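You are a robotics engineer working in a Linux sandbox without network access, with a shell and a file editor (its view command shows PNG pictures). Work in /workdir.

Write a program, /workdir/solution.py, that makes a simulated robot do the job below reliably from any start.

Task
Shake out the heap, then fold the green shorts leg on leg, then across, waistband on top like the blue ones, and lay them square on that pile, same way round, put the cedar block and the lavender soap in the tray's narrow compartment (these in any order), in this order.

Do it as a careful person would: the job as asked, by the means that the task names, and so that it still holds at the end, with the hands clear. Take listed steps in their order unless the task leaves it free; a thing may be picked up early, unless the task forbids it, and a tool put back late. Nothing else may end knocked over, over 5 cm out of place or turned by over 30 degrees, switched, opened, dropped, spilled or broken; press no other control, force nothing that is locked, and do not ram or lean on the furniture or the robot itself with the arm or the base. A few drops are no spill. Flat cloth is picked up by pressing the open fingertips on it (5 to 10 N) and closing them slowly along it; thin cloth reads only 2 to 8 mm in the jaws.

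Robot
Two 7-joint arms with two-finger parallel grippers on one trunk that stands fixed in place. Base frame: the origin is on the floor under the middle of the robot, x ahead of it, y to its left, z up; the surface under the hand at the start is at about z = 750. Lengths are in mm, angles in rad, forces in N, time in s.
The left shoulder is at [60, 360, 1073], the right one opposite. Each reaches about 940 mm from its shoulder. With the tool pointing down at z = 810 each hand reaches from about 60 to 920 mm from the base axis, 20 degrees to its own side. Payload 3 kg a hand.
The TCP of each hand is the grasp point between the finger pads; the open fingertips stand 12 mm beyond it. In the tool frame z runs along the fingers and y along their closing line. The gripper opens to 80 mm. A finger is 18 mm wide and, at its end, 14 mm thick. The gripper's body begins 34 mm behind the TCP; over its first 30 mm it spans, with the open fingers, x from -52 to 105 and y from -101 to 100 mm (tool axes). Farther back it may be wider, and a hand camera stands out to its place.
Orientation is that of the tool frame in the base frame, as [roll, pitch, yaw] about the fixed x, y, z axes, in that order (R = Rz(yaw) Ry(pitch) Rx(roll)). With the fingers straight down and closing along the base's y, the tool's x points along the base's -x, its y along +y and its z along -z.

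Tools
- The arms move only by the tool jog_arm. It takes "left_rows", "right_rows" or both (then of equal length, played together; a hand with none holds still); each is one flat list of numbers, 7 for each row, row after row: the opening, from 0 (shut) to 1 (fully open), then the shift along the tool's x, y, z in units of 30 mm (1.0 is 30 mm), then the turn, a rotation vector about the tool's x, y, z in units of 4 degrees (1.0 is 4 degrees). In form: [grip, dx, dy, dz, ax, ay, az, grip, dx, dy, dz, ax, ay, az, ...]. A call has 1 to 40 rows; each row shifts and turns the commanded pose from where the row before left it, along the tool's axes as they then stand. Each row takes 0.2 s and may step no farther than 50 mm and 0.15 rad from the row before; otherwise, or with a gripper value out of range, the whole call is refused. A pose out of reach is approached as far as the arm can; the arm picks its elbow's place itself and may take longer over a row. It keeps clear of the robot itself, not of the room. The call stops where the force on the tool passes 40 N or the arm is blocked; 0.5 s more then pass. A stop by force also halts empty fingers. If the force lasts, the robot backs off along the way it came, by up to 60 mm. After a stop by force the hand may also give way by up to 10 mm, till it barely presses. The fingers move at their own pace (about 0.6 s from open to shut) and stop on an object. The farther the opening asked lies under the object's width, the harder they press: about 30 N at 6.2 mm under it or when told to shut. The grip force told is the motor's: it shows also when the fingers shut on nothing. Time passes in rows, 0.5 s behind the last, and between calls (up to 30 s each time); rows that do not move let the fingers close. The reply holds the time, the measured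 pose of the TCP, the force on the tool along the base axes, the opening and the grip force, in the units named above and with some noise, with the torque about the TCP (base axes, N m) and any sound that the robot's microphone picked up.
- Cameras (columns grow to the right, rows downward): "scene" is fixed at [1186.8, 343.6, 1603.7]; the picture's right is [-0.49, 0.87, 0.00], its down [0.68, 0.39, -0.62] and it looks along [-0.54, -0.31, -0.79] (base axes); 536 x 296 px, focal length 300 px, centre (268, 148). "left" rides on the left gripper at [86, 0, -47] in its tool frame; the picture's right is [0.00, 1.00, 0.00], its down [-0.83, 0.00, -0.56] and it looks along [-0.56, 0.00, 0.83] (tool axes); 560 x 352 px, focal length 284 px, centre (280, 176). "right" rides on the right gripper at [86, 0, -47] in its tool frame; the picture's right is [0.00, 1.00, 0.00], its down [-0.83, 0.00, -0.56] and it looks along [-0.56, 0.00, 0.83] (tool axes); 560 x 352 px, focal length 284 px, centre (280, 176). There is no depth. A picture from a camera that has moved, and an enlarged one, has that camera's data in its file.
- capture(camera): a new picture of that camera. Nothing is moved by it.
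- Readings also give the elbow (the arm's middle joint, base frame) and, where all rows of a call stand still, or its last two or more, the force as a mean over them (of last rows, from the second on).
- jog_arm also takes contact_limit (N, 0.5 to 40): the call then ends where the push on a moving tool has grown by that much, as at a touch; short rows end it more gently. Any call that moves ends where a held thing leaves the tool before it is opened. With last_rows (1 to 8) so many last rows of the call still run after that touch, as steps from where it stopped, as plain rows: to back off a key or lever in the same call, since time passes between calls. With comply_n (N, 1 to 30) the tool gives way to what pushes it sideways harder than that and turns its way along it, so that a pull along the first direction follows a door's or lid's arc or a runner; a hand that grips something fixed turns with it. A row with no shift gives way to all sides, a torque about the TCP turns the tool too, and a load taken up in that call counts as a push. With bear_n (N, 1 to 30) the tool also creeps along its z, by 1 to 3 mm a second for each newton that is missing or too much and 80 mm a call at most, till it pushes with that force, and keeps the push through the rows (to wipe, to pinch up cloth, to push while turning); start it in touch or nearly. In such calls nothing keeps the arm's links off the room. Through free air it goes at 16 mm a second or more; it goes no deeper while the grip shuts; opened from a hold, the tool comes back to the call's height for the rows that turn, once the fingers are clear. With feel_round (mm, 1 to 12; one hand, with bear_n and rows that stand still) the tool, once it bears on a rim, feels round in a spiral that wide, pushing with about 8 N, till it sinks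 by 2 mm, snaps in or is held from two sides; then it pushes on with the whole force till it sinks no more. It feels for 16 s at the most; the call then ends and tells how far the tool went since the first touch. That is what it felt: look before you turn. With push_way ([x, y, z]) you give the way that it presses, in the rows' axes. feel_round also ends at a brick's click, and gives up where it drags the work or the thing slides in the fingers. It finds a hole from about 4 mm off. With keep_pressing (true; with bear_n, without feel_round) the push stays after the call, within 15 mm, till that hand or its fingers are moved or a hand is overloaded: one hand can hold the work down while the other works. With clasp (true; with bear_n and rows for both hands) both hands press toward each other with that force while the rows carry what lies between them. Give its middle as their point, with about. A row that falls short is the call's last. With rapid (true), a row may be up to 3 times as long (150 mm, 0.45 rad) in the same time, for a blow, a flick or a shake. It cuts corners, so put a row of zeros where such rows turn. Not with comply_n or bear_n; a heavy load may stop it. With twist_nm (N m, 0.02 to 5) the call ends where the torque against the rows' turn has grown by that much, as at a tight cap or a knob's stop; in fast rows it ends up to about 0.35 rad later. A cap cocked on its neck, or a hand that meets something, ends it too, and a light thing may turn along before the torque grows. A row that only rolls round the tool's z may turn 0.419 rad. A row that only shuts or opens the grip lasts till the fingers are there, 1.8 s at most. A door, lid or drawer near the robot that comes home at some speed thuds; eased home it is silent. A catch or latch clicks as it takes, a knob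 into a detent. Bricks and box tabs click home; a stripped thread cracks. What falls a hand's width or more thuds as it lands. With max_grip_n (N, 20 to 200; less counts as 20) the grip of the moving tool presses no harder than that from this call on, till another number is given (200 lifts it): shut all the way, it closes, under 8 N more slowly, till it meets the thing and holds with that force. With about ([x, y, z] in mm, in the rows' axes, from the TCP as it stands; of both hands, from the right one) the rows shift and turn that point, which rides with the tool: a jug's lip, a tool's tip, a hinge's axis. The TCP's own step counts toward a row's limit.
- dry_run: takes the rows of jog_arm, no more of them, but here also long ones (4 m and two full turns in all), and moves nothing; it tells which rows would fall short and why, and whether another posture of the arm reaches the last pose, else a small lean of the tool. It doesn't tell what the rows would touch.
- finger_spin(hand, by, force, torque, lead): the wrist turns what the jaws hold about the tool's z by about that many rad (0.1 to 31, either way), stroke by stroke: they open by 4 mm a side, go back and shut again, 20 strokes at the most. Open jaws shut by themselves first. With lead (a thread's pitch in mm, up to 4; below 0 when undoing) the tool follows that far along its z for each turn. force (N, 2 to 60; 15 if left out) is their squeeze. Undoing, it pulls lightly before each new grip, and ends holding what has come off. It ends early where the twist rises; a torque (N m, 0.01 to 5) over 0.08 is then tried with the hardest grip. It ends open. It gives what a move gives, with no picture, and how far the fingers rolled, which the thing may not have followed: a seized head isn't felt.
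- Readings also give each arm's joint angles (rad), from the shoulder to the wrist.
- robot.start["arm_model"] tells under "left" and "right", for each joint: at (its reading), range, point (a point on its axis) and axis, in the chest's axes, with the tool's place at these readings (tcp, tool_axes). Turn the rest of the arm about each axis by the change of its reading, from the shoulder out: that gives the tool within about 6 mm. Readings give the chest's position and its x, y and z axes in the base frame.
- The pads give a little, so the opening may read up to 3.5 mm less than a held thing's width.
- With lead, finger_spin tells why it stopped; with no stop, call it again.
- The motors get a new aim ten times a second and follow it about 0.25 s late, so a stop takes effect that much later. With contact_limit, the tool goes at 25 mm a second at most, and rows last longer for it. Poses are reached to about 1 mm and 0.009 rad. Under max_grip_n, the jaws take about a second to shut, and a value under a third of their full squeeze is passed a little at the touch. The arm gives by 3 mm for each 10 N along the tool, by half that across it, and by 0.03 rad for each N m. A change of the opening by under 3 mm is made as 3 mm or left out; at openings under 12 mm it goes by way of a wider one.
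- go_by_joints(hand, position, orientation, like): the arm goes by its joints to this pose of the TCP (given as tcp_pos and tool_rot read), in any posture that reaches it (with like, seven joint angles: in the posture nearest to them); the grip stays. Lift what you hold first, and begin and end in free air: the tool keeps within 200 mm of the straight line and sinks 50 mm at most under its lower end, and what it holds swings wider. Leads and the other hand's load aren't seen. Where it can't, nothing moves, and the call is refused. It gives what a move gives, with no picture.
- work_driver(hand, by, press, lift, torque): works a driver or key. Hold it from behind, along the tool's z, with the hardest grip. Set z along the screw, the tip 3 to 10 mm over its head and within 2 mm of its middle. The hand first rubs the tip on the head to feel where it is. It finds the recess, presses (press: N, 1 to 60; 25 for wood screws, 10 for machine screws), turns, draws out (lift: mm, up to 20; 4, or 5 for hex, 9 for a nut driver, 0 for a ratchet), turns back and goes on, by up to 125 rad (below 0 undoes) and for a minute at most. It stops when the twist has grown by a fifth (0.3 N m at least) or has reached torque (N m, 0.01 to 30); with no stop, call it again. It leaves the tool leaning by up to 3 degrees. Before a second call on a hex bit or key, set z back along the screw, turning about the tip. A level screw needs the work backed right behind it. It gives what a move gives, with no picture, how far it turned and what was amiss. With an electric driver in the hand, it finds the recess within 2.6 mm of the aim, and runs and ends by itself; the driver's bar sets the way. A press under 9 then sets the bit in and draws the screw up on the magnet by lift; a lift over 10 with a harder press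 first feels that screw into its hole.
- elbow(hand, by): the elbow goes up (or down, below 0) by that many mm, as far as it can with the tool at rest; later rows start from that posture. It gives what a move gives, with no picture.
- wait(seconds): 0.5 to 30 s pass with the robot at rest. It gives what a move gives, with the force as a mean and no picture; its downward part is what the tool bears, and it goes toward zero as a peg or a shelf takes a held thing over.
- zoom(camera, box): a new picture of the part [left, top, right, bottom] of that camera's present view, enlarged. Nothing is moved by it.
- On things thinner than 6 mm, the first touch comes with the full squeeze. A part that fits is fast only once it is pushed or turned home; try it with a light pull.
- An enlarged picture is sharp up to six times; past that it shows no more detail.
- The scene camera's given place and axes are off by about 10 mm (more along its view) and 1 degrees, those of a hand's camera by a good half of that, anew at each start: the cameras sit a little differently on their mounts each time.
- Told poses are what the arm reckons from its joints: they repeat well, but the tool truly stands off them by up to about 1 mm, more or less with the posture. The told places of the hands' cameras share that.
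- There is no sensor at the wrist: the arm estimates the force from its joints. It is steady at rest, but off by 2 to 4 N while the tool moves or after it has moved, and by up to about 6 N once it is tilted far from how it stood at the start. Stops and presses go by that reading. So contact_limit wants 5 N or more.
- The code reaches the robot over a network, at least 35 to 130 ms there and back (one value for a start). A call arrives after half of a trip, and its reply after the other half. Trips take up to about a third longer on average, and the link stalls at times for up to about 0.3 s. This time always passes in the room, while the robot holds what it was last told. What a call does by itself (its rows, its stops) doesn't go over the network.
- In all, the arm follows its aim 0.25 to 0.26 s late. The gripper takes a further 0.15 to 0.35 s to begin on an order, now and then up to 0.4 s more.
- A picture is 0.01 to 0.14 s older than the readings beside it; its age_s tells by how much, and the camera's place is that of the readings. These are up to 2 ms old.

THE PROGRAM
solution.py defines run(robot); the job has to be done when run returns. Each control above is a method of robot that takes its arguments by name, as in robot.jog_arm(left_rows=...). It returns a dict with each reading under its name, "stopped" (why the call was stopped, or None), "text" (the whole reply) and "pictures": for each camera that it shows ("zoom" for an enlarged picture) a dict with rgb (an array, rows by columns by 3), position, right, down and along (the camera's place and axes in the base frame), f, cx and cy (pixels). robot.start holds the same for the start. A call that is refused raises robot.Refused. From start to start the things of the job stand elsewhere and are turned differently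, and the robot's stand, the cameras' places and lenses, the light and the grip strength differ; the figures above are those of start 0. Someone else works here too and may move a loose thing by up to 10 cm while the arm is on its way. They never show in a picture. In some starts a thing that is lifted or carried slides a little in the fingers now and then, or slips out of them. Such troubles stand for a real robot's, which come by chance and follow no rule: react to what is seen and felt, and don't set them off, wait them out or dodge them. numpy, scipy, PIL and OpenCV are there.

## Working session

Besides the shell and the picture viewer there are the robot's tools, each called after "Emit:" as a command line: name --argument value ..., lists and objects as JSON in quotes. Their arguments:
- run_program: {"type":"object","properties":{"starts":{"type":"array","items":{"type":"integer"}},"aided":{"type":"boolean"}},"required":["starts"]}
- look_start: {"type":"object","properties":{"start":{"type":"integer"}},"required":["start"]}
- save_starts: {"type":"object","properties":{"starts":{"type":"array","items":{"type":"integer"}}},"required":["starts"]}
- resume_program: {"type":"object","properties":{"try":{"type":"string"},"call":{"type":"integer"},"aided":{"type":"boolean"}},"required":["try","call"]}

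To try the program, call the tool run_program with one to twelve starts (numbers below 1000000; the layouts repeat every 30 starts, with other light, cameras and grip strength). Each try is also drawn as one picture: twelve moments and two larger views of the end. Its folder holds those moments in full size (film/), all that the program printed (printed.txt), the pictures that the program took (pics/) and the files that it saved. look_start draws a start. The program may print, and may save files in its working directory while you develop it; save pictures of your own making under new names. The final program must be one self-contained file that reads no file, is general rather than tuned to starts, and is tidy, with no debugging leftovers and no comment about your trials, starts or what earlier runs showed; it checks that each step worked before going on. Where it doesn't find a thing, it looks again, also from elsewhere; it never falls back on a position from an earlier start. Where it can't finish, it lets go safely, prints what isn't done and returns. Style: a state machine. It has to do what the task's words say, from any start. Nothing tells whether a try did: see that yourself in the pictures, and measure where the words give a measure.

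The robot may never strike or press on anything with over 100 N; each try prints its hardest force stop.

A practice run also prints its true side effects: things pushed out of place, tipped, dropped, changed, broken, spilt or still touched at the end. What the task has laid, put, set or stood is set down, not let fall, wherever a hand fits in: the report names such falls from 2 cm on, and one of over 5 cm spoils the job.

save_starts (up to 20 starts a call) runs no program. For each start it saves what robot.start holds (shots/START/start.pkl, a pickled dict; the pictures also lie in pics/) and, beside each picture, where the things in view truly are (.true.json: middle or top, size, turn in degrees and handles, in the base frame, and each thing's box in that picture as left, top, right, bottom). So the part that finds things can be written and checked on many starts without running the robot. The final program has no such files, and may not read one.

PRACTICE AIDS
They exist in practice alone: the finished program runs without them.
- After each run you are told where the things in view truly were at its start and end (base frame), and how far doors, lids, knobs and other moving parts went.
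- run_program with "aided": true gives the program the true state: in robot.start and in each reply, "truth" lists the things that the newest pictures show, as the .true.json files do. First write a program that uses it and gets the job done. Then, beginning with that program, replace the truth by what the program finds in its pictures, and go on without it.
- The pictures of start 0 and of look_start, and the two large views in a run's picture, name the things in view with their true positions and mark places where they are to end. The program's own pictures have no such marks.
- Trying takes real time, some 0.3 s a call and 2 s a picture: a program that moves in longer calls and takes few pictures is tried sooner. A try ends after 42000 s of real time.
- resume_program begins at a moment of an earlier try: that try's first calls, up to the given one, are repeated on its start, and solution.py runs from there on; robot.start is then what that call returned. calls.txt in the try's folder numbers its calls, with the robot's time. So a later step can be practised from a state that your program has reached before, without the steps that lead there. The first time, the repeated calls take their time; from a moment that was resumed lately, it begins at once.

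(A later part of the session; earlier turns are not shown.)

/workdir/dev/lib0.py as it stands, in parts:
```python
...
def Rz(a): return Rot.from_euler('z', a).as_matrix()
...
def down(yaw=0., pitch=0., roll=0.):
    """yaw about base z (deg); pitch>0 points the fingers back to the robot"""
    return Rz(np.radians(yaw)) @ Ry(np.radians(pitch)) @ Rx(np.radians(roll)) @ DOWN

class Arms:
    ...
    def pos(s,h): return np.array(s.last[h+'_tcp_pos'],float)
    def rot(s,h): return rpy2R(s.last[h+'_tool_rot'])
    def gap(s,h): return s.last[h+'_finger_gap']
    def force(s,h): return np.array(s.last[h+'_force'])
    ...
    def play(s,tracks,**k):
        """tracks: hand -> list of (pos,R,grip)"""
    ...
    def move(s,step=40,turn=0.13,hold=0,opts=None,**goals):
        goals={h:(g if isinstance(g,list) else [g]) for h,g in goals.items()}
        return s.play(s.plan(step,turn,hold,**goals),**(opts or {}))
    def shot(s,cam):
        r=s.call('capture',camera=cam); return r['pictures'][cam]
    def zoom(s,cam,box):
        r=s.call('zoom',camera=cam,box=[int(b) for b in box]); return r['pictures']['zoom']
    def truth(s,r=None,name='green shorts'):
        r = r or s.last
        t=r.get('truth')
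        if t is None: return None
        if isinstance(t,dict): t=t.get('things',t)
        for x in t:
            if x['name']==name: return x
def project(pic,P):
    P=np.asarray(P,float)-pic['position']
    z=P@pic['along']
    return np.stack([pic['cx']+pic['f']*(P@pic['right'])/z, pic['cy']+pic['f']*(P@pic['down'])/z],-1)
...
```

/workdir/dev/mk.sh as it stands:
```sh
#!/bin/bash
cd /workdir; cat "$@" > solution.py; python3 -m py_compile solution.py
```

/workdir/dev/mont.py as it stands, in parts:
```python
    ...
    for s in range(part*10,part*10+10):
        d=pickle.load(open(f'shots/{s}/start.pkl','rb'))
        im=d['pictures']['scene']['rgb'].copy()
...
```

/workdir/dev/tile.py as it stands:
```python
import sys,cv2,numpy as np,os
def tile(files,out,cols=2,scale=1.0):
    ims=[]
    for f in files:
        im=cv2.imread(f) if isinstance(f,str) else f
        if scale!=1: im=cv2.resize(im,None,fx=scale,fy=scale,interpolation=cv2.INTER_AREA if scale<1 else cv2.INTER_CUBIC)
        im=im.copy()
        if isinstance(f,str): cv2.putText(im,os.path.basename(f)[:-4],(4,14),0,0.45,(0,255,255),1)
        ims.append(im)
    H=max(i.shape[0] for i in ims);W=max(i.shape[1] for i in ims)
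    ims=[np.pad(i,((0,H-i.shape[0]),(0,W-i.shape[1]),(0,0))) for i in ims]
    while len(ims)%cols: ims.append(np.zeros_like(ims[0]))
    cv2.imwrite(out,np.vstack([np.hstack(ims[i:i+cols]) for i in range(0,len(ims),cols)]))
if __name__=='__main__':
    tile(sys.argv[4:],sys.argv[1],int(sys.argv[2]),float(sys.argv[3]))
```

View /workdir/dev/v.png

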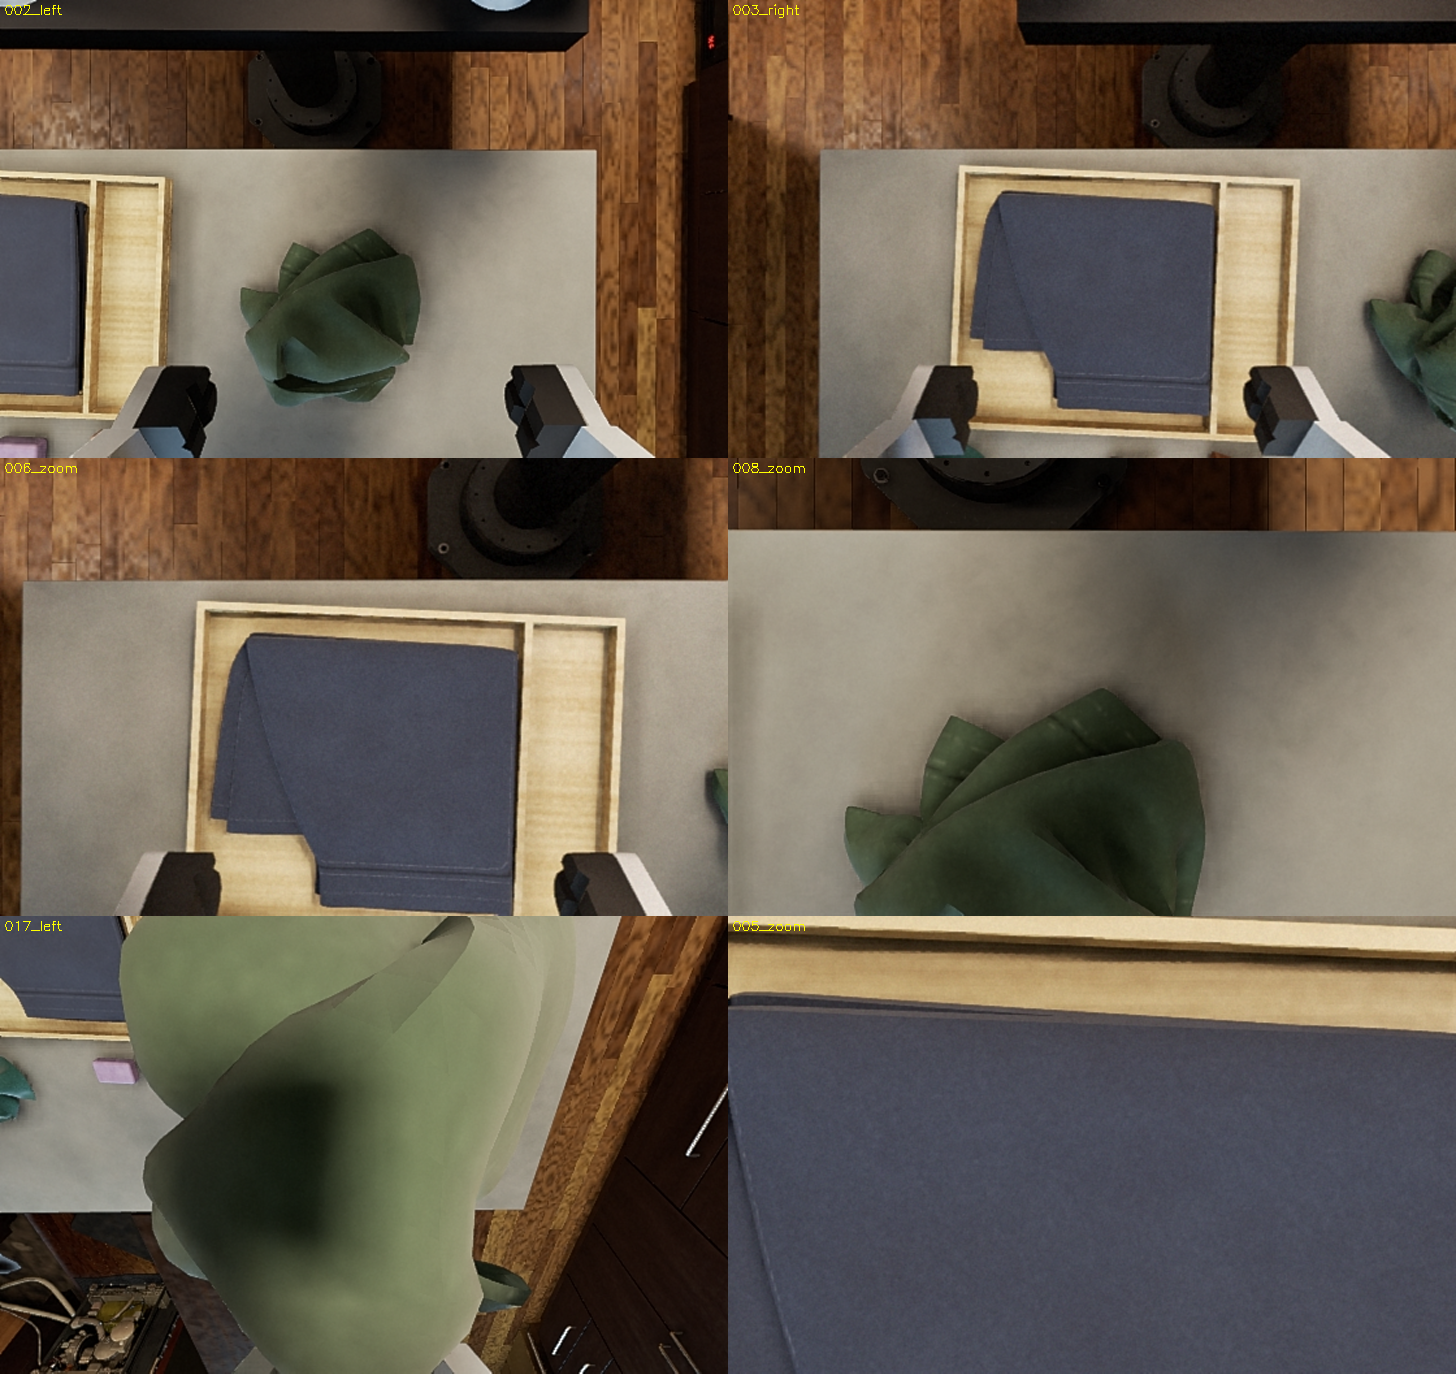

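```bash
cd /workdir && cat >> dev/lib0.py <<'E'

def frame(z,y):
    z=np.array(z,float); z/=np.linalg.norm(z); y=np.array(y,float); y-=z*(y@z); y/=np.linalg.norm(y)
    return np.stack([np.cross(y,z),y,z],1)
CAM=np.array([86.,0,-47])
def look_pose(cam_pos,target,right):
    """tool pose that puts the hand camera at cam_pos looking at target, the picture's right about `right`"""
    a=np.array(target,float)-cam_pos; a/=np.linalg.norm(a)
    r=np.array(right,float); r-=a*(r@a); r/=np.linalg.norm(r); d=np.cross(a,r)
    T=np.array([[0,1,0],[-.8268,0,-.5625],[-.5625,0,.8268]]).T
    R=np.stack([r,d,a],1)@T.T
    R=Rot.from_matrix(R).as_matrix()
    return np.array(cam_pos,float)-R@CAM,R
T0=time.time()
def log(A,tag):
    t=A.truth() or {}
    print(f"[{A.n} {A.last['clock']:.1f}s {time.time()-T0:.0f}r] {tag} L{A.pos('left').round().tolist()} g{A.gap('left')} f{A.force('left').tolist()} R{A.pos('right').round().tolist()} g{A.gap('right')} f{A.force('right').tolist()} |",t.get('own_corners'),t.get('neck'),t.get('lies_open'),t.get('top_z'),flush=True)
def pinch(A,hands,opening=0.7,n=7,press=7):
    tr={}
    for h in hands:
        p,R=A.pos(h),A.rot(h)
        tr[h]=[(p,R,opening)]*5+[(p,R,g) for g in np.linspace(opening,0,n+1)[1:]]
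    return A.play(tr,bear_n=press)
def shake(A,hands,d,n=3,**k):
    tr={}
    for h in hands:
        p,R=A.pos(h),A.rot(h); d=np.array(d,float)
        tr[h]=[(p+d,R,0),(p+d,R,0),(p,R,0),(p,R,0)]*n
    return A.play(tr,rapid=True)
E
cat > dev/e2.py <<'E'
def run(robot):
    A=Arms(robot)
    t=A.truth(); C=np.array(t['own_corners']); c=np.array(t['centre'])
    i=2+int(np.argmax([np.linalg.norm(C[k,:2]-c[:2]) for k in (2,3)])); j=5-i
    w=C[i]; u=(w-c)[:2]; u/=np.linalg.norm(u)
    g=w[:2]-u*15
    yaw=(np.degrees(np.arctan2(u[1],u[0]))+90)%180-90
    A.move(right=([g[0],g[1],900],down(yaw),0.7),left=([500,380,1150],down()))
    A.move(right=([g[0],g[1],772],down(yaw),0.7),step=30); log(A,'down')
    pinch(A,['right']); log(A,'pinched')
    A.move(right=[([g[0],g[1],1000],down(yaw)),([560,0,1480],down(35,-40))],left=[(None,),look_pose(np.array([450,560,1200.]),[560,0,1130],[-1,0,0])],step=48); log(A,'lifted')
    A.shot('left')
    shake(A,['right'],[0,0,-90],2); log(A,'shaken')
    A.shot('left'); A.zoom('left',[140,0,420,176]); A.zoom('left',[140,88,420,264]); A.shot('scene')
    log(A,'looked')
    w=np.array(A.truth()['own_corners'][j]); ax=A.pos('right')
    R=frame([0.3,-0.8,-0.5],[0.9,0.3,0])
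    if (R[:,0]@[0,0,1])<0: R=R@Rz(np.pi)
    q=w+np.array([0,0,10.])+R[:,2]*8
    A.move(left=[(q-R[:,2]*120,R,1.0),(q,R,1.0)]); log(A,'at')
    A.move(left=(None,None,0.0)); log(A,'shut')
    A.move(left=([620,340,1300],down(-90)),right=([620,-40,1300],down(90,-15)),step=45); log(A,'spread')
    shake(A,['left','right'],[100,0,0],2); log(A,'shaken')
    A.shot('scene')
    A.move(left=[([760,370,1250],down(-90,-10)),([760,370,1130],down(-90,-10)),([420,370,790],down(-90))],right=[([700,-10,1250],down(90,-25)),([700,-10,1130],down(90,-25)),([420,-10,790],down(90))],step=45); log(A,'laid')
    A.move(left=(None,None,1.0),right=(None,None,1.0))
    A.move(left=[([420,370,900],None),look_pose(np.array([600,200,1350.]),[680,200,750],[0,1,0])],right=[([420,-10,900],None),([450,-300,1050],down())],step=48); log(A,'look')
    A.shot('left')
    for b in ([140,40,280,128],[280,40,420,128],[120,40,440,300]): A.zoom('left',b)
    log(A,'end')
E
dev/mk.sh dev/lib0.py dev/e2.py
```

```text
(no output)
```

Emit:
run_program --starts '[0,1,2,3]' --aided true

```text
start 0: the program ran to its end; ended at 47 s after 22 calls; force stops 0; side effects: none; picture: runs/005_start0/film.png
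truly, at the start (base frame, mm): green shorts middle [586.0, 105.0, 781.0], its own corners (two of the hem, then the upper outer ends) [[633.0, 90.0, 751.0], [623.0, 213.0, 751.0], [514.0, 226.0, 755.0], [488.0, 66.0, 752.0]], the middle of its top edge [561.0, 175.0, 751.0], 19% lying open; cedar block middle [776.0, -199.0, 761.0], turned -108.0 degrees; tray's narrow compartment top [552.0, -178.0, 756.0], turned -92.0 degrees; lavender soap middle [777.0, -335.0, 762.0], turned -93.0 degrees; folded blue shorts middle [545.0, -392.0, 780.0], turned -92.0 degrees; pine linen tray middle [545.0, -347.0, 762.0], turned -92.0 degrees; folded blue shorts middle [528.0, -402.0, 764.0], turned -93.0 degrees
truly, at the end (base frame, mm): green shorts middle [619.0, 31.0, 775.0], its own corners (two of the hem, then the upper outer ends) [[713.0, -17.0, 751.0], [804.0, 115.0, 753.0], [464.0, 14.0, 758.0], [558.0, -82.0, 757.0]], the middle of its top edge [465.0, 15.0, 756.0], 23% lying open; cedar block middle [776.0, -199.0, 761.0], turned -108.0 degrees; tray's narrow compartment top [552.0, -178.0, 756.0], turned -92.0 degrees; lavender soap middle [777.0, -335.0, 762.0], turned -93.0 degrees; folded blue shorts middle [545.0, -392.0, 780.0], turned -92.0 degrees; pine linen tray middle [545.0, -347.0, 762.0], turned -92.0 degrees; folded blue shorts middle [528.0, -402.0, 764.0], turned -93.0 degrees
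 177.0, 751.0] 0.18 860.0
[4 17.2s 383r] lifted L[467.0, 481.0, 1146.0] g80.1 f[-2.3, -2.1, 0.0] R[563.0, 0.0, 1476.0] g8.6 f[2.4, -0.1, -1.4] | [[711.0, -40.0, 904.0], [559.0, 41.0, 1411.0], [560.0, 0.0, 1471.0], [538.0, -57.0, 1128.0]] [544.0, -26.0, 1291.0] 0.12 1498.0
[6 19.8s 468r] shaken L[467.0, 481.0, 1145.0] g80.1 f[-2.1, 0.5, -1.6] R[562.0, -0.0, 1476.0] g8.6 f[0.7, 0.1, -2.8] | [[689.0, -47.0, 894.0], [558.0, 43.0, 1410.0], [559.0, -1.0, 1471.0], [534.0, -50.0, 1124.0]] [542.0, -25.0, 1288.0] 0.11 1497.0
[10 19.8s 485r] looked L[467.0, 481.0, 1145.0] g80.1 f[-2.1, 0.5, -1.6] R[562.0, -0.0, 1476.0] g8.6 f[0.7, 0.1, -2.8] | [[689.0, -47.0, 894.0], [558.0, 43.0, 1410.0], [559.0, -1.0, 1471.0], [534.0, -50.0, 1124.0]] [542.0, -25.0, 1288.0] 0.11 1497.0
[11 24.9s 597r] at L[537.0, -55.0, 1130.0] g80.1 f[-0.6, -0.9, -1.3] R[562.0, -0.0, 1476.0] g8.6 f[1.1, -0.5, -2.4] | [[720.0, -74.0, 902.0], [560.0, 38.0, 1408.0], [560.0, -1.0, 1471.0], [546.0, -111.0, 1141.0]] [544.0, -51.0, 1295.0] 0.13 1498.0
[12 26.3s 645r] shut L[537.0, -55.0, 1130.0] g0.0 f[-0.8, -0.7, -1.3] R[562.0, -0.0, 1476.0] g8.6 f[0.9, -0.5, -2.3] | [[697.0, -61.0, 897.0], [559.0, 39.0, 1408.0], [559.0, -1.0, 1471.0], [558.0, -118.0, 1144.0]] [544.0, -53.0, 1297.0] 0.13 1498.0
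[13 28.8s 699r] spread L[554.0, 27.0, 1166.0] g0.0 f[-1.0, -1.2, 0.6] R[575.0, -9.0, 1436.0] g8.6 f[0.7, -0.1, -2.4] | [[699.0, -38.0, 850.0], [564.0, 27.0, 1365.0], [573.0, -10.0, 1431.0], [556.0, -48.0, 1082.0]] [557.0, -20.0, 1242.0] 0.1 1456.0
[14 33.8s 797r] shaken L[554.0, 28.0, 1166.0] g0.0 f[-1.0, -0.2, 0.0] R[576.0, -9.0, 1437.0] g8.6 f[0.8, 0.3, -2.8] | [[701.0, 34.0, 850.0], [561.0, 25.0, 1367.0], [574.0, -10.0, 1432.0], [582.0, -90.0, 1088.0]] [559.0, -52.0, 1251.0] 0.11 1457.0
[16 37.3s 866r] laid L[555.0, 29.0, 1166.0] g0.0 f[-1.3, -1.0, -0.9] R[582.0, -9.0, 1426.0] g8.3 f[0.0, 0.5, -2.7] | [[706.0, -32.0, 838.0], [567.0, 25.0, 1355.0], [580.0, -11.0, 1421.0], [576.0, -76.0, 1073.0]] [560.0, -44.0, 1239.0] 0.11 1446.0
[18 46.9s 919r] look L[637.0, 212.0, 1240.0] g79.8 f[-0.8, -1.7, 0.0] R[451.0, -286.0, 1041.0] g80.1 f[-0.8, 0.8, -0.5] | [[713.0, -17.0, 751.0], [804.0, 115.0, 753.0], [464.0, 14.0, 758.0], [558.0, -82.0, 757.0]] [465.0, 15.0, 756.0] 0.23 843.0
[22 46.9s 921r] end L[637.0, 212.0, 1240.0] g79.8 f[-0.8, -1.7, 0.0] R[451.0, -286.0, 1041.0] g80.1 f[-0.8, 0.8, -0.5] | [[713.0, -17.0, 751.0], [804.0, 115.0, 753.0], [464.0, 14.0, 758.0], [558.0, -82.0, 757.0]] [465.0, 15.0, 756.0] 0.23 843.0

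start 1: the program ran to its end; ended at 40 s after 22 calls; force stops 0; side effects: none; picture: runs/005_start1/film.png
truly, at the start (base frame, mm): green shorts middle [576.0, 117.0, 781.0], its own corners (two of the hem, then the upper outer ends) [[530.0, 158.0, 751.0], [550.0, 50.0, 751.0], [561.0, 39.0, 783.0], [470.0, 115.0, 752.0]], the middle of its top edge [610.0, 37.0, 807.0], 22% lying open; cedar block middle [778.0, -206.0, 761.0], turned -113.0 degrees; tray's narrow compartment top [556.0, -186.0, 756.0], turned -90.0 degrees; lavender soap middle [781.0, -307.0, 762.0], turned -97.0 degrees; folded blue shorts middle [555.0, -400.0, 780.0], turned -90.0 degrees; pine linen tray middle [555.0, -355.0, 762.0], turned -90.0 degrees; folded blue shorts middle [539.0, -412.0, 764.0], turned -91.0 degrees
truly, at the end (base frame, mm): green shorts middle [551.0, -5.0, 780.0], its own corners (two of the hem, then the upper outer ends) [[484.0, -19.0, 751.0], [601.0, 52.0, 751.0], [484.0, -102.0, 752.0], [468.0, -85.0, 751.0]], the middle of its top edge [572.0, -133.0, 778.0], 21% lying open; cedar block middle [778.0, -206.0, 761.0], turned -113.0 degrees; tray's narrow compartment top [556.0, -186.0, 756.0], turned -90.0 degrees; lavender soap middle [781.0, -307.0, 762.0], turned -97.0 degrees; folded blue shorts middle [555.0, -400.0, 780.0], turned -90.0 degrees; pine linen tray middle [555.0, -355.0, 762.0], turned -90.0 degrees; folded blue shorts middle [539.0, -412.0, 764.0], turned -91.0 degrees
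[591.0, 40.0, 807.0] 0.22 854.0
[4 13.8s 249r] lifted L[466.0, 481.0, 1145.0] g80.2 f[-1.4, -3.9, -0.1] R[561.0, 3.0, 1477.0] g2.7 f[-1.2, -0.2, -2.9] | [[501.0, 44.0, 1027.0], [608.0, 35.0, 854.0], [494.0, -19.0, 1147.0], [545.0, -10.0, 1450.0]] [536.0, -13.0, 1336.0] 0.13 1476.0
[6 16.4s 295r] shaken L[466.0, 481.0, 1145.0] g80.2 f[-2.6, -3.2, 0.7] R[561.0, 3.0, 1477.0] g2.7 f[-0.3, 0.8, -2.3] | [[508.0, 41.0, 1024.0], [613.0, 37.0, 844.0], [492.0, -3.0, 1145.0], [544.0, -9.0, 1450.0]] [533.0, -8.0, 1335.0] 0.13 1476.0
[10 16.4s 302r] looked L[466.0, 481.0, 1145.0] g80.2 f[-2.6, -3.2, 0.7] R[561.0, 3.0, 1477.0] g2.7 f[-0.3, 0.8, -2.3] | [[508.0, 41.0, 1024.0], [613.0, 37.0, 844.0], [492.0, -3.0, 1145.0], [544.0, -9.0, 1450.0]] [533.0, -8.0, 1335.0] 0.13 1476.0
[11 20.0s 362r] at L[495.0, -10.0, 1151.0] g80.2 f[0.7, -2.0, 1.2] R[560.0, 3.0, 1478.0] g2.7 f[-1.4, -1.2, -2.3] | [[546.0, -17.0, 1019.0], [639.0, 16.0, 846.0], [522.0, -47.0, 1142.0], [545.0, -10.0, 1450.0]] [547.0, -25.0, 1335.0] 0.13 1476.0
[12 21.5s 400r] shut L[495.0, -10.0, 1151.0] g0.0 f[0.9, -2.4, 0.7] R[561.0, 3.0, 1478.0] g2.7 f[-2.1, -0.3, -2.7] | [[503.0, -20.0, 1023.0], [636.0, 52.0, 841.0], [507.0, -51.0, 1145.0], [546.0, -11.0, 1450.0]] [544.0, -25.0, 1335.0] 0.13 1476.0
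[13 23.2s 434r] spread L[521.0, 63.0, 1182.0] g0.0 f[-0.9, -2.5, 0.9] R[575.0, -7.0, 1437.0] g2.7 f[-0.7, -0.3, -1.6] | [[528.0, 28.0, 976.0], [661.0, 20.0, 799.0], [502.0, -10.0, 1105.0], [560.0, -23.0, 1410.0]] [543.0, -22.0, 1296.0] 0.13 1434.0
[14 27.5s 517r] shaken L[521.0, 63.0, 1181.0] g0.0 f[-0.7, -1.3, 1.4] R[575.0, -7.0, 1437.0] g2.7 f[1.0, 0.9, -1.5] | [[545.0, 18.0, 972.0], [689.0, 46.0, 802.0], [512.0, -25.0, 1101.0], [561.0, -23.0, 1409.0]] [552.0, -23.0, 1292.0] 0.15 1434.0
[16 30.2s 562r] laid L[523.0, 64.0, 1181.0] g0.0 f[0.5, -3.4, 0.3] R[582.0, -7.0, 1426.0] g2.7 f[-0.8, -0.4, -1.6] | [[547.0, 15.0, 961.0], [684.0, 67.0, 789.0], [520.0, -32.0, 1090.0], [569.0, -23.0, 1398.0]] [561.0, -26.0, 1280.0] 0.14 1423.0
[18 39.3s 620r] look L[637.0, 214.0, 1240.0] g79.8 f[0.5, -0.3, -0.5] R[449.0, -285.0, 1042.0] g80.2 f[-0.5, 0.3, 0.1] | [[484.0, -19.0, 751.0], [601.0, 52.0, 751.0], [484.0, -102.0, 752.0], [468.0, -85.0, 751.0]] [572.0, -133.0, 778.0] 0.21 857.0
[22 39.3s 623r] end L[637.0, 214.0, 1240.0] g79.8 f[0.5, -0.3, -0.5] R[449.0, -285.0, 1042.0] g80.2 f[-0.5, 0.3, 0.1] | [[484.0, -19.0, 751.0], [601.0, 52.0, 751.0], [484.0, -102.0, 752.0], [468.0, -85.0, 751.0]] [572.0, -133.0, 778.0] 0.21 857.0

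start 2: the program ran to its end; ended at 35 s after 22 calls; force stops 0; side effects: none; picture: runs/005_start2/film.png
truly, at the start (base frame, mm): green shorts middle [574.0, 115.0, 781.0], its own corners (two of the hem, then the upper outer ends) [[527.0, 129.0, 751.0], [537.0, 7.0, 751.0], [646.0, -6.0, 755.0], [672.0, 154.0, 752.0]], the middle of its top edge [599.0, 44.0, 751.0], 19% lying open; cedar block middle [770.0, -140.0, 761.0], turned -85.0 degrees; tray's narrow compartment top [545.0, -226.0, 756.0], turned -91.0 degrees; lavender soap middle [772.0, -308.0, 762.0], turned -61.0 degrees; pine linen tray middle [543.0, -395.0, 762.0], turned -91.0 degrees; folded blue shorts middle [544.0, -440.0, 780.0], turned -90.0 degrees; folded blue shorts middle [527.0, -452.0, 764.0], turned -91.0 degrees
truly, at the end (base frame, mm): green shorts middle [699.0, -23.0, 780.0], its own corners (two of the hem, then the upper outer ends) [[709.0, -93.0, 751.0], [806.0, 69.0, 757.0], [672.0, 95.0, 768.0], [695.0, 83.0, 752.0]], the middle of its top edge [771.0, -5.0, 752.0], 19% lying open; cedar block middle [770.0, -140.0, 761.0], turned -85.0 degrees; tray's narrow compartment top [545.0, -226.0, 756.0], turned -91.0 degrees; lavender soap middle [772.0, -308.0, 762.0], turned -61.0 degrees; pine linen tray middle [543.0, -395.0, 762.0], turned -91.0 degrees; folded blue shorts middle [544.0, -440.0, 780.0], turned -90.0 degrees; folded blue shorts middle [527.0, -452.0, 764.0], turned -91.0 degrees
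0, 756.0], [673.0, 154.0, 752.0]] [597.0, 44.0, 751.0] 0.19 860.0
[4 14.2s 282r] lifted L[466.0, 480.0, 1145.0] g79.9 f[-1.4, 0.8, 0.0] R[560.0, 4.0, 1475.0] g8.9 f[-0.5, -0.1, -1.4] | [[499.0, -52.0, 844.0], [620.0, 15.0, 1389.0], [543.0, 86.0, 1128.0], [606.0, 80.0, 902.0]] [664.0, 10.0, 1032.0] 0.13 1492.0
[6 16.7s 333r] shaken L[466.0, 481.0, 1144.0] g79.9 f[-2.6, 0.7, -0.8] R[560.0, 4.0, 1476.0] g8.9 f[-0.8, 0.0, -2.7] | [[499.0, -39.0, 841.0], [620.0, -3.0, 1392.0], [591.0, 69.0, 1123.0], [624.0, 54.0, 900.0]] [651.0, -42.0, 1031.0] 0.12 1492.0
[10 16.7s 343r] looked L[466.0, 481.0, 1144.0] g79.9 f[-2.6, 0.7, -0.8] R[560.0, 4.0, 1476.0] g8.9 f[-0.8, 0.0, -2.7] | [[499.0, -39.0, 841.0], [620.0, -3.0, 1392.0], [591.0, 69.0, 1123.0], [624.0, 54.0, 900.0]] [651.0, -42.0, 1031.0] 0.12 1492.0
[11 20.3s 419r] at L[626.0, 48.0, 906.0] g79.9 f[-1.6, -0.4, 2.2] R[559.0, 4.0, 1476.0] g8.9 f[-1.0, 0.5, -2.7] | [[465.0, -59.0, 845.0], [618.0, 0.0, 1391.0], [551.0, 55.0, 1122.0], [647.0, -22.0, 906.0]] [666.0, -45.0, 1035.0] 0.12 1492.0
[12 21.9s 451r] shut L[626.0, 48.0, 906.0] g0.0 f[-0.6, -0.6, 0.5] R[560.0, 4.0, 1476.0] g8.9 f[-0.8, -0.5, -2.8] | [[487.0, -42.0, 842.0], [618.0, 0.0, 1390.0], [563.0, 68.0, 1122.0], [657.0, -10.0, 909.0]] [662.0, -46.0, 1033.0] 0.11 1491.0
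[13 26.3s 534r] spread L[623.0, 191.0, 1100.0] g0.0 f[-1.9, 0.2, 0.4] R[590.0, -18.0, 1389.0] g8.9 f[0.5, 0.6, -1.7] | [[644.0, -83.0, 759.0], [642.0, 6.0, 1300.0], [568.0, 48.0, 1032.0], [612.0, 52.0, 811.0]] [694.0, -5.0, 940.0] 0.11 1402.0
[14 28.1s 564r] shaken L[630.0, 192.0, 1100.0] g0.0 f[-2.3, -1.1, 0.6] R[689.0, -18.0, 1387.0] g8.9 f[-0.8, -0.3, -1.9] | [[697.0, -89.0, 755.0], [742.0, 9.0, 1299.0], [666.0, 40.0, 1030.0], [722.0, 53.0, 812.0]] [794.0, -8.0, 939.0] 0.11 1401.0
[16 29.0s 579r] laid L[631.0, 193.0, 1101.0] g0.0 f[-1.7, -0.6, 1.8] R[691.0, -17.0, 1377.0] g8.9 f[-1.4, -0.6, -2.1] | [[708.0, -74.0, 751.0], [744.0, 9.0, 1289.0], [676.0, 55.0, 1021.0], [704.0, 54.0, 797.0]] [790.0, -5.0, 926.0] 0.11 1390.0
[18 34.9s 646r] look L[458.0, 346.0, 956.0] g79.9 f[-1.8, 1.1, 0.9] R[424.0, -62.0, 926.0] g79.9 f[-0.4, -0.2, 0.0] | [[709.0, -93.0, 751.0], [806.0, 69.0, 757.0], [672.0, 95.0, 768.0], [695.0, 83.0, 752.0]] [771.0, -5.0, 752.0] 0.19 851.0
[22 34.9s 649r] end L[458.0, 346.0, 956.0] g79.9 f[-1.8, 1.1, 0.9] R[424.0, -62.0, 926.0] g79.9 f[-0.4, -0.2, 0.0] | [[709.0, -93.0, 751.0], [806.0, 69.0, 757.0], [672.0, 95.0, 768.0], [695.0, 83.0, 752.0]] [771.0, -5.0, 752.0] 0.19 851.0

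start 3: the program ran to its end; ended at 43 s after 22 calls; force stops 0; side effects: none; picture: runs/005_start3/film.png
truly, at the start (base frame, mm): green shorts middle [584.0, 103.0, 781.0], its own corners (two of the hem, then the upper outer ends) [[630.0, 62.0, 751.0], [610.0, 169.0, 751.0], [600.0, 181.0, 783.0], [690.0, 105.0, 752.0]], the middle of its top edge [550.0, 183.0, 807.0], 22% lying open; cedar block middle [792.0, -179.0, 761.0], turned -70.0 degrees; tray's narrow compartment top [550.0, -181.0, 756.0], turned -90.0 degrees; lavender soap middle [797.0, -331.0, 762.0], turned -102.0 degrees; folded blue shorts middle [551.0, -395.0, 780.0], turned -89.0 degrees; pine linen tray middle [550.0, -350.0, 762.0], turned -90.0 degrees; folded blue shorts middle [535.0, -407.0, 764.0], turned -91.0 degrees
truly, at the end (base frame, mm): green shorts middle [603.0, 1.0, 777.0], its own corners (two of the hem, then the upper outer ends) [[738.0, -55.0, 751.0], [589.0, -60.0, 751.0], [621.0, 134.0, 752.0], [638.0, 80.0, 791.0]], the middle of its top edge [560.0, 147.0, 776.0], 21% lying open; cedar block middle [792.0, -179.0, 761.0], turned -70.0 degrees; tray's narrow compartment top [550.0, -181.0, 756.0], turned -90.0 degrees; lavender soap middle [797.0, -331.0, 762.0], turned -102.0 degrees; folded blue shorts middle [551.0, -395.0, 780.0], turned -89.0 degrees; pine linen tray middle [550.0, -350.0, 762.0], turned -90.0 degrees; folded blue shorts middle [535.0, -407.0, 764.0], turned -91.0 degrees
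.0]] [566.0, 179.0, 807.0] 0.22 847.0
[4 18.6s 416r] lifted L[467.0, 482.0, 1145.0] g80.1 f[0.4, 3.8, -1.1] R[561.0, -1.0, 1478.0] g2.9 f[1.4, 0.9, -1.3] | [[638.0, -62.0, 1096.0], [565.0, -32.0, 915.0], [589.0, 88.0, 1147.0], [580.0, 27.0, 1470.0]] [597.0, 59.0, 1336.0] 0.13 1484.0
[6 21.2s 471r] shaken L[467.0, 481.0, 1145.0] g80.1 f[-0.3, 4.1, -0.8] R[560.0, -1.0, 1479.0] g2.9 f[-0.2, -1.7, -0.8] | [[648.0, -42.0, 1095.0], [575.0, -30.0, 910.0], [574.0, 88.0, 1146.0], [577.0, 28.0, 1470.0]] [586.0, 63.0, 1335.0] 0.13 1484.0
[10 21.2s 484r] looked L[467.0, 481.0, 1145.0] g80.1 f[-0.3, 4.1, -0.8] R[560.0, -1.0, 1479.0] g2.9 f[-0.2, -1.7, -0.8] | [[648.0, -42.0, 1095.0], [575.0, -30.0, 910.0], [574.0, 88.0, 1146.0], [577.0, 28.0, 1470.0]] [586.0, 63.0, 1335.0] 0.13 1484.0
[11 24.6s 535r] at L[577.0, 81.0, 1151.0] g80.1 f[-0.3, 2.0, -0.4] R[561.0, -1.0, 1479.0] g2.9 f[0.5, 0.2, 0.7] | [[657.0, -45.0, 1098.0], [585.0, -34.0, 910.0], [575.0, 83.0, 1144.0], [577.0, 28.0, 1470.0]] [586.0, 62.0, 1335.0] 0.13 1484.0
[12 26.2s 560r] shut L[577.0, 81.0, 1151.0] g1.8 f[0.0, 2.3, -0.3] R[561.0, -1.0, 1479.0] g2.9 f[0.5, 0.7, 0.7] | [[657.0, -44.0, 1098.0], [589.0, -31.0, 910.0], [579.0, 76.0, 1145.0], [577.0, 28.0, 1470.0]] [591.0, 62.0, 1336.0] 0.12 1485.0
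[13 28.3s 600r] spread L[587.0, 143.0, 1186.0] g1.8 f[-0.4, 3.5, -2.9] R[577.0, -11.0, 1430.0] g2.6 f[-2.0, 0.2, -0.5] | [[659.0, -76.0, 1049.0], [582.0, -36.0, 861.0], [589.0, 139.0, 1180.0], [589.0, 22.0, 1421.0]] [614.0, 58.0, 1297.0] 0.14 1435.0
[14 32.6s 687r] shaken L[586.0, 143.0, 1187.0] g1.8 f[-1.3, 2.1, 0.1] R[576.0, -12.0, 1430.0] g2.6 f[-0.8, -0.3, 0.0] | [[636.0, -96.0, 1050.0], [552.0, -49.0, 860.0], [589.0, 139.0, 1181.0], [590.0, 21.0, 1421.0]] [614.0, 57.0, 1297.0] 0.15 1435.0
[16 33.5s 703r] laid L[590.0, 147.0, 1188.0] g1.8 f[-1.3, 3.3, -0.2] R[584.0, -12.0, 1420.0] g2.6 f[-0.8, -1.2, -0.9] | [[649.0, -70.0, 1035.0], [537.0, -33.0, 850.0], [593.0, 143.0, 1181.0], [595.0, 21.0, 1411.0]] [618.0, 58.0, 1288.0] 0.15 1425.0
[18 42.9s 749r] look L[637.0, 213.0, 1240.0] g79.8 f[0.3, 1.0, 1.5] R[450.0, -287.0, 1044.0] g79.6 f[0.1, 1.8, 1.5] | [[738.0, -55.0, 751.0], [589.0, -60.0, 751.0], [621.0, 134.0, 752.0], [638.0, 80.0, 791.0]] [560.0, 147.0, 776.0] 0.21 851.0
[22 42.9s 752r] end L[637.0, 213.0, 1240.0] g79.8 f[0.3, 1.0, 1.5] R[450.0, -287.0, 1044.0] g79.6 f[0.1, 1.8, 1.5] | [[738.0, -55.0, 751.0], [589.0, -60.0, 751.0], [621.0, 134.0, 752.0], [638.0, 80.0, 791.0]] [560.0, 147.0, 776.0] 0.21 851.0
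```

```bash
cd /workdir && for s in 0 3; do grep -h "stopped" runs/005_start$s/printed.txt | cut -c1-330; cut -c1-120 runs/005_start$s/printed.txt | head -4; done; ls runs/005_start0/pics | grep png | tr '\n' ' '; python3 dev/tile.py dev/v.png 3 1 runs/005_start{0,1,2,3}/pics/0{07_left,08_zoom,09_zoom}.png 2>&1 | tail -1
```

```text
[2 6.3s 46r] down L[502.0, 380.0, 1150.0] g80.1 f[0.1, -1.0, -0.5] R[521.0, 214.0, 771.0] g55.9 f[-1.0, 0.8, 1.5] | [[63
[3 11.8s 207r] pinched L[501.0, 380.0, 1151.0] g80.1 f[0.0, -0.8, -0.3] R[521.0, 214.0, 767.0] g9.6 f[-1.1, 1.6, 6.9] | 
[4 17.2s 383r] lifted L[467.0, 481.0, 1146.0] g80.1 f[-2.3, -2.1, 0.0] R[563.0, 0.0, 1476.0] g8.6 f[2.4, -0.1, -1.4] | [
[6 19.8s 468r] shaken L[467.0, 481.0, 1145.0] g80.1 f[-2.1, 0.5, -1.6] R[562.0, -0.0, 1476.0] g8.6 f[0.7, 0.1, -2.8] | [
stopped: stopped in row 11 (right hand): the held thing left the tool; the commanded pose is now the measured one
[2 4.2s 36r] down L[499.0, 380.0, 1150.0] g80.1 f[0.4, 1.4, 0.9] R[675.0, 106.0, 774.0] g55.9 f[-1.6, 0.3, 2.7] | [[630.
stopped: stopped in row 11 (right hand): the held thing left the tool; the commanded pose is now the measured one
[3 13.2s 279r] pinched L[499.0, 380.0, 1150.0] g80.1 f[0.4, 1.7, 0.8] R[676.0, 105.0, 770.0] g7.3 f[-0.5, 0.4, 4.3] | [[
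[4 18.6s 416r] lifted L[467.0, 482.0, 1145.0] g80.1 f[0.4, 3.8, -1.1] R[561.0, -1.0, 1478.0] g2.9 f[1.4, 0.9, -1.3] | [[
000_left.png 000_right.png 000_scene.png 008_left.png 010_left.png 011_zoom.png 012_zoom.png 013_scene.png 020_scene.png 026_left.png 027_zoom.png 028_zoom.png 029_zoom.png AttributeError: 'NoneType' object has no attribute 'copy'
```

```bash
cd /workdir && grep -h "stopped" runs/005_start?/printed.txt | cut -c1-200; cat runs/005_start0/calls.txt | tr '\n' ';'; python3 dev/tile.py dev/v.png 3 1 $(for s in 0 1 2 3; do ls runs/005_start$s/pics/*.png | sed -n '5,7p'; done)
```

```text
stopped: stopped in row 11 (right hand): the held thing left the tool; the commanded pose is now the measured one
1 3.9 s jog_arm;2 6.3 s jog_arm;3 11.8 s jog_arm;4 17.2 s jog_arm;5 17.4 s capture;6 19.8 s jog_arm;7 19.9 s capture;8 20.0 s zoom;9 20.2 s zoom;10 20.3 s capture;11 24.9 s jog_arm;12 26.3 s jog_arm;13 28.8 s jog_arm;14 33.8 s jog_arm;15 33.9 s capture;16 37.3 s jog_arm;17 38.9 s jog_arm;18 46.9 s jog_arm;19 47.0 s capture;20 47.2 s zoom;21 47.3 s zoom;22 47.4 s zoom;
```

View /workdir/dev/v.png

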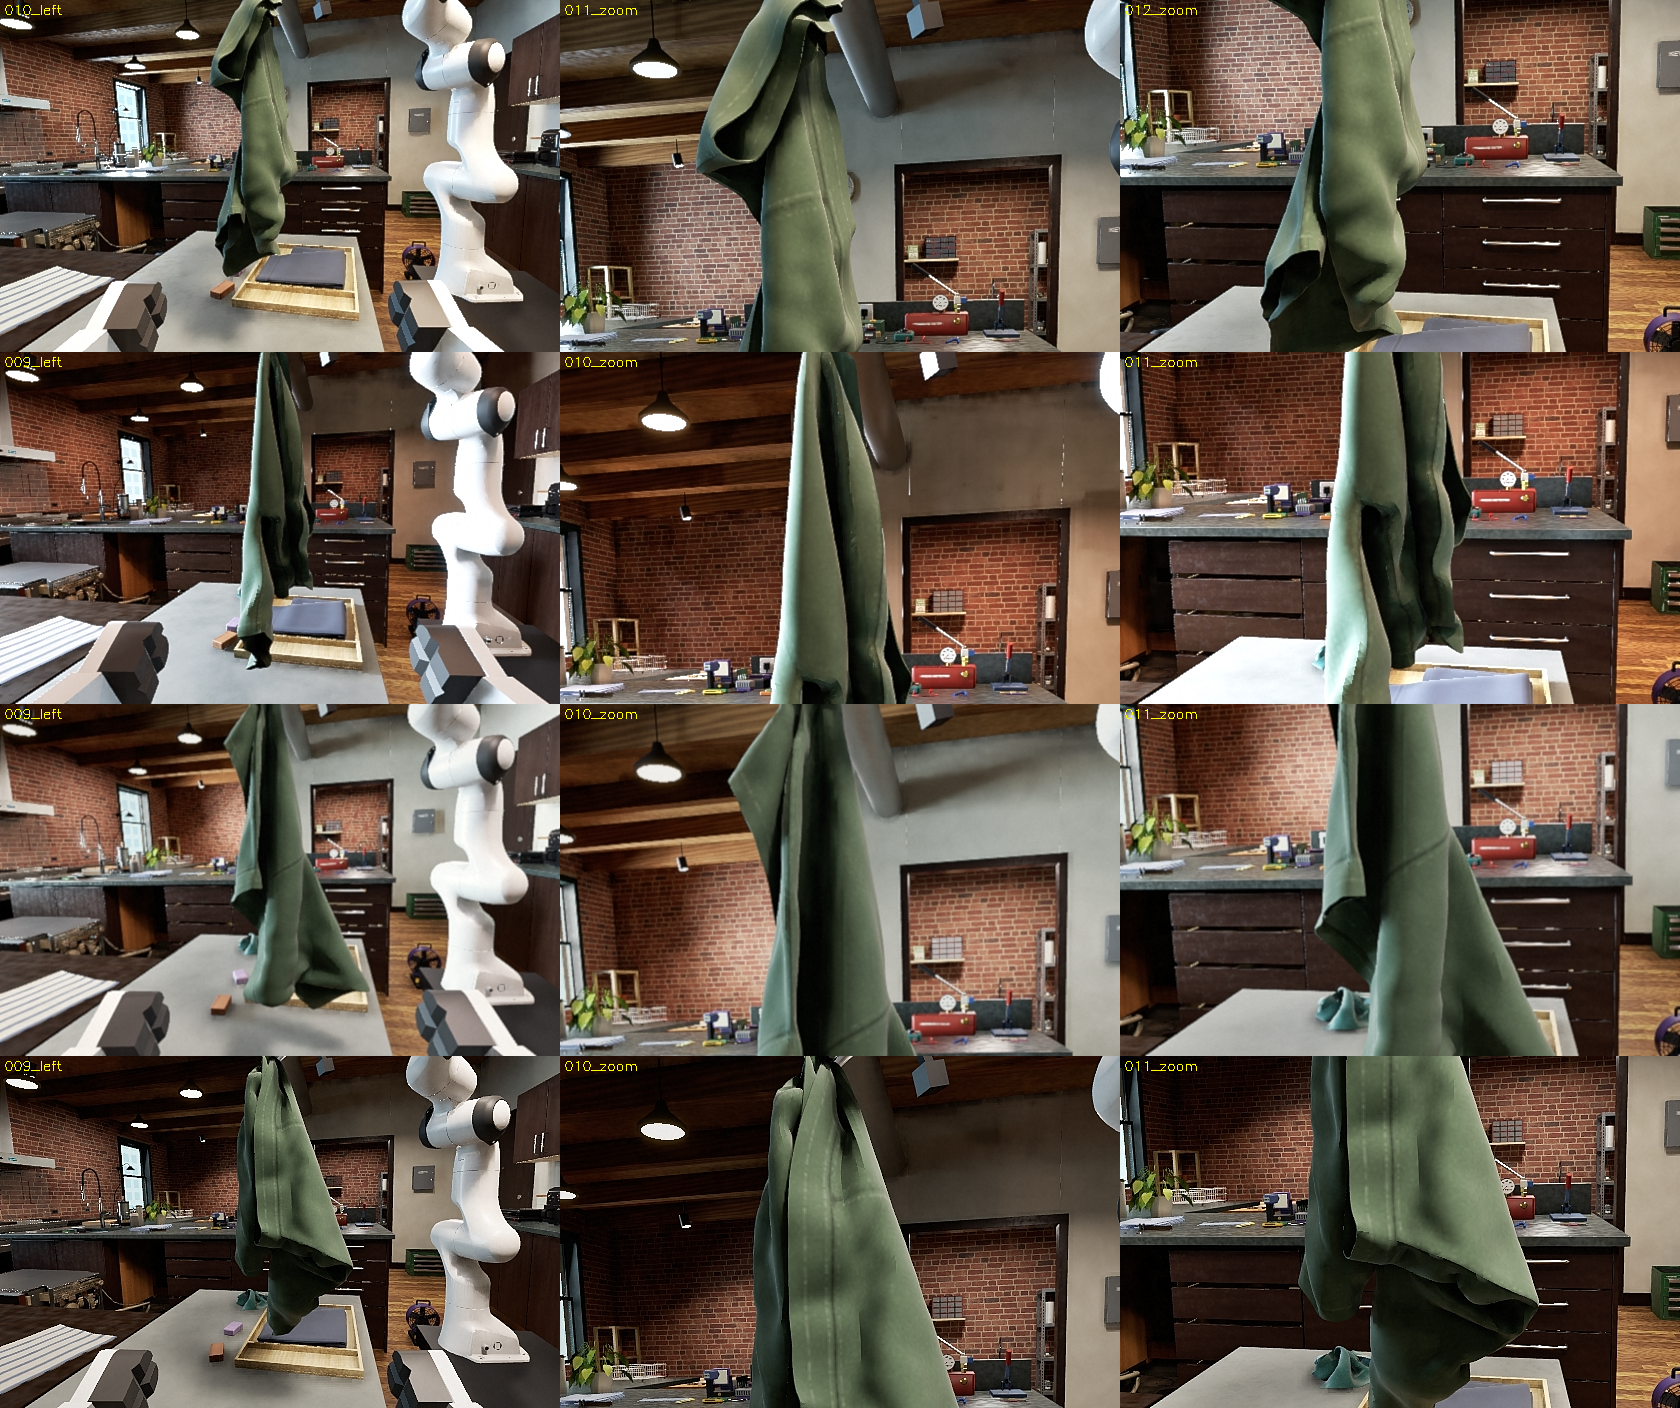

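```bash
cd /workdir && cat > dev/col.py <<'E'
import pickle,json,numpy as np,cv2,sys
sys.path.insert(0,'dev')
from lib0 import *
from tile import tile
out=[]
def samp(pic,P,r=3):
    u,v=project(pic,P).round().astype(int)
    H,W=pic['rgb'].shape[:2]
    if not(r<=u<W-r and r<=v<H-r): return None
    return np.median(pic['rgb'][v-r:v+r+1,u-r:u+r+1].reshape(-1,3),0)
def lc(c): 
    c=np.log(np.array(c,float)+4); return np.array([c[1]-c[0],c[1]-c[2],c[1]])
res={}
for s in range(30):
    d=pickle.load(open(f'shots/{s}/start.pkl','rb'))
    T={x['name']:x for x in json.load(open(f'shots/{s}/pics/000_scene.true.json'))['things']}
    for cam,pic in d['pictures'].items():
        tb=[samp(pic,[x,y,750]) for x in (850,900,950) for y in (-50,50,150,250)]
        tb=[t for t in tb if t is not None]
        if not tb: continue
        tb=np.median(tb,0)
        res.setdefault('table',[]).append(lc(tb))
        for n in ('green shorts','cedar block','lavender soap','folded blue shorts',"tray's narrow compartment"):
            c=np.array(T[n].get('centre',T[n].get('top')),float); c[2]+=10 if n!='green shorts' else 40
            q=samp(pic,c,1)
            if q is not None: res.setdefault(n,[]).append(lc(q)-lc(tb))
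for n,v in res.items(): print(n,len(v),'\n',np.percentile(v,[3,15,50,85,97],axis=0).T.round(2))
# table edges
E
python3 dev/col.py
cat > dev/t.py <<'E'
import sys;sys.path.insert(0,'dev')
from lib0 import *
import json
def load(f):
    d=json.load(open(f[:-4]+'.json')); d={k:(np.array(v) if isinstance(v,list) else v) for k,v in d.items()}
    d['rgb']=cv2.imread(f)[...,::-1].copy(); return d
def ortho(pic,x0,x1,y0,y1,res,z):
    X,Y=np.meshgrid(np.arange(x0,x1,res),np.arange(y0,y1,res),indexing='ij')
    uv=project(pic,np.stack([X,Y,np.full_like(X,z)],-1)).astype(np.float32)
    return cv2.remap(pic['rgb'],uv[...,0]-.5,uv[...,1]-.5,cv2.INTER_LINEAR)
if __name__=='__main__':
    from tile import tile
    ims=[]
    for s in (1,23):
        d=pickle.load(open(f'shots/{s}/start.pkl','rb'))
        im=ortho(d['pictures']['scene'],200.,1400,-900,700,2,750)[...,::-1].copy()
        for x in range(200,1400,100): cv2.line(im,(0,(x-200)//2),(800,(x-200)//2),(0,255,255),1); cv2.putText(im,str(x),(2,(x-200)//2),0,.4,(255,255,255))
        for y in range(-900,700,100): cv2.line(im,((y+900)//2,0),((y+900)//2,600),(0,255,255),1); cv2.putText(im,str(y),((y+900)//2,20),0,.4,(255,255,255))
        ims.append(im)
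    tile(ims,'dev/v.png',2)
E
python3 dev/t.py
```

```text
table 90 
 [[-0.07 -0.04 -0.02  0.02  0.05]
 [-0.01  0.02  0.07  0.1   0.13]
 [ 4.73  4.85  4.99  5.15  5.27]]
green shorts 69 
 [[ 0.05  0.15  0.22  0.27  0.32]
 [ 0.14  0.16  0.25  0.38  0.45]
 [-1.91 -1.69 -1.07 -0.64 -0.37]]
cedar block 82 
 [[-0.34 -0.31 -0.26 -0.19 -0.07]
 [ 0.03  0.15  0.24  0.27  0.31]
 [-0.26 -0.08  0.03  0.15  0.28]]
lavender soap 62 
 [[-0.15 -0.13 -0.1  -0.04 -0.01]
 [-0.33 -0.28 -0.22 -0.15 -0.08]
 [-0.34 -0.07  0.12  0.21  0.38]]
folded blue shorts 54 
 [[ 0.04  0.07  0.09  0.11  0.15]
 [-0.33 -0.3  -0.26 -0.23 -0.21]
 [-1.22 -1.11 -0.87 -0.59 -0.48]]
tray's narrow compartment 55 
 [[-0.12 -0.09 -0.07 -0.05 -0.04]
 [ 0.09  0.11  0.18  0.22  0.27]
 [ 0.1   0.19  0.3   0.38  0.49]]
```

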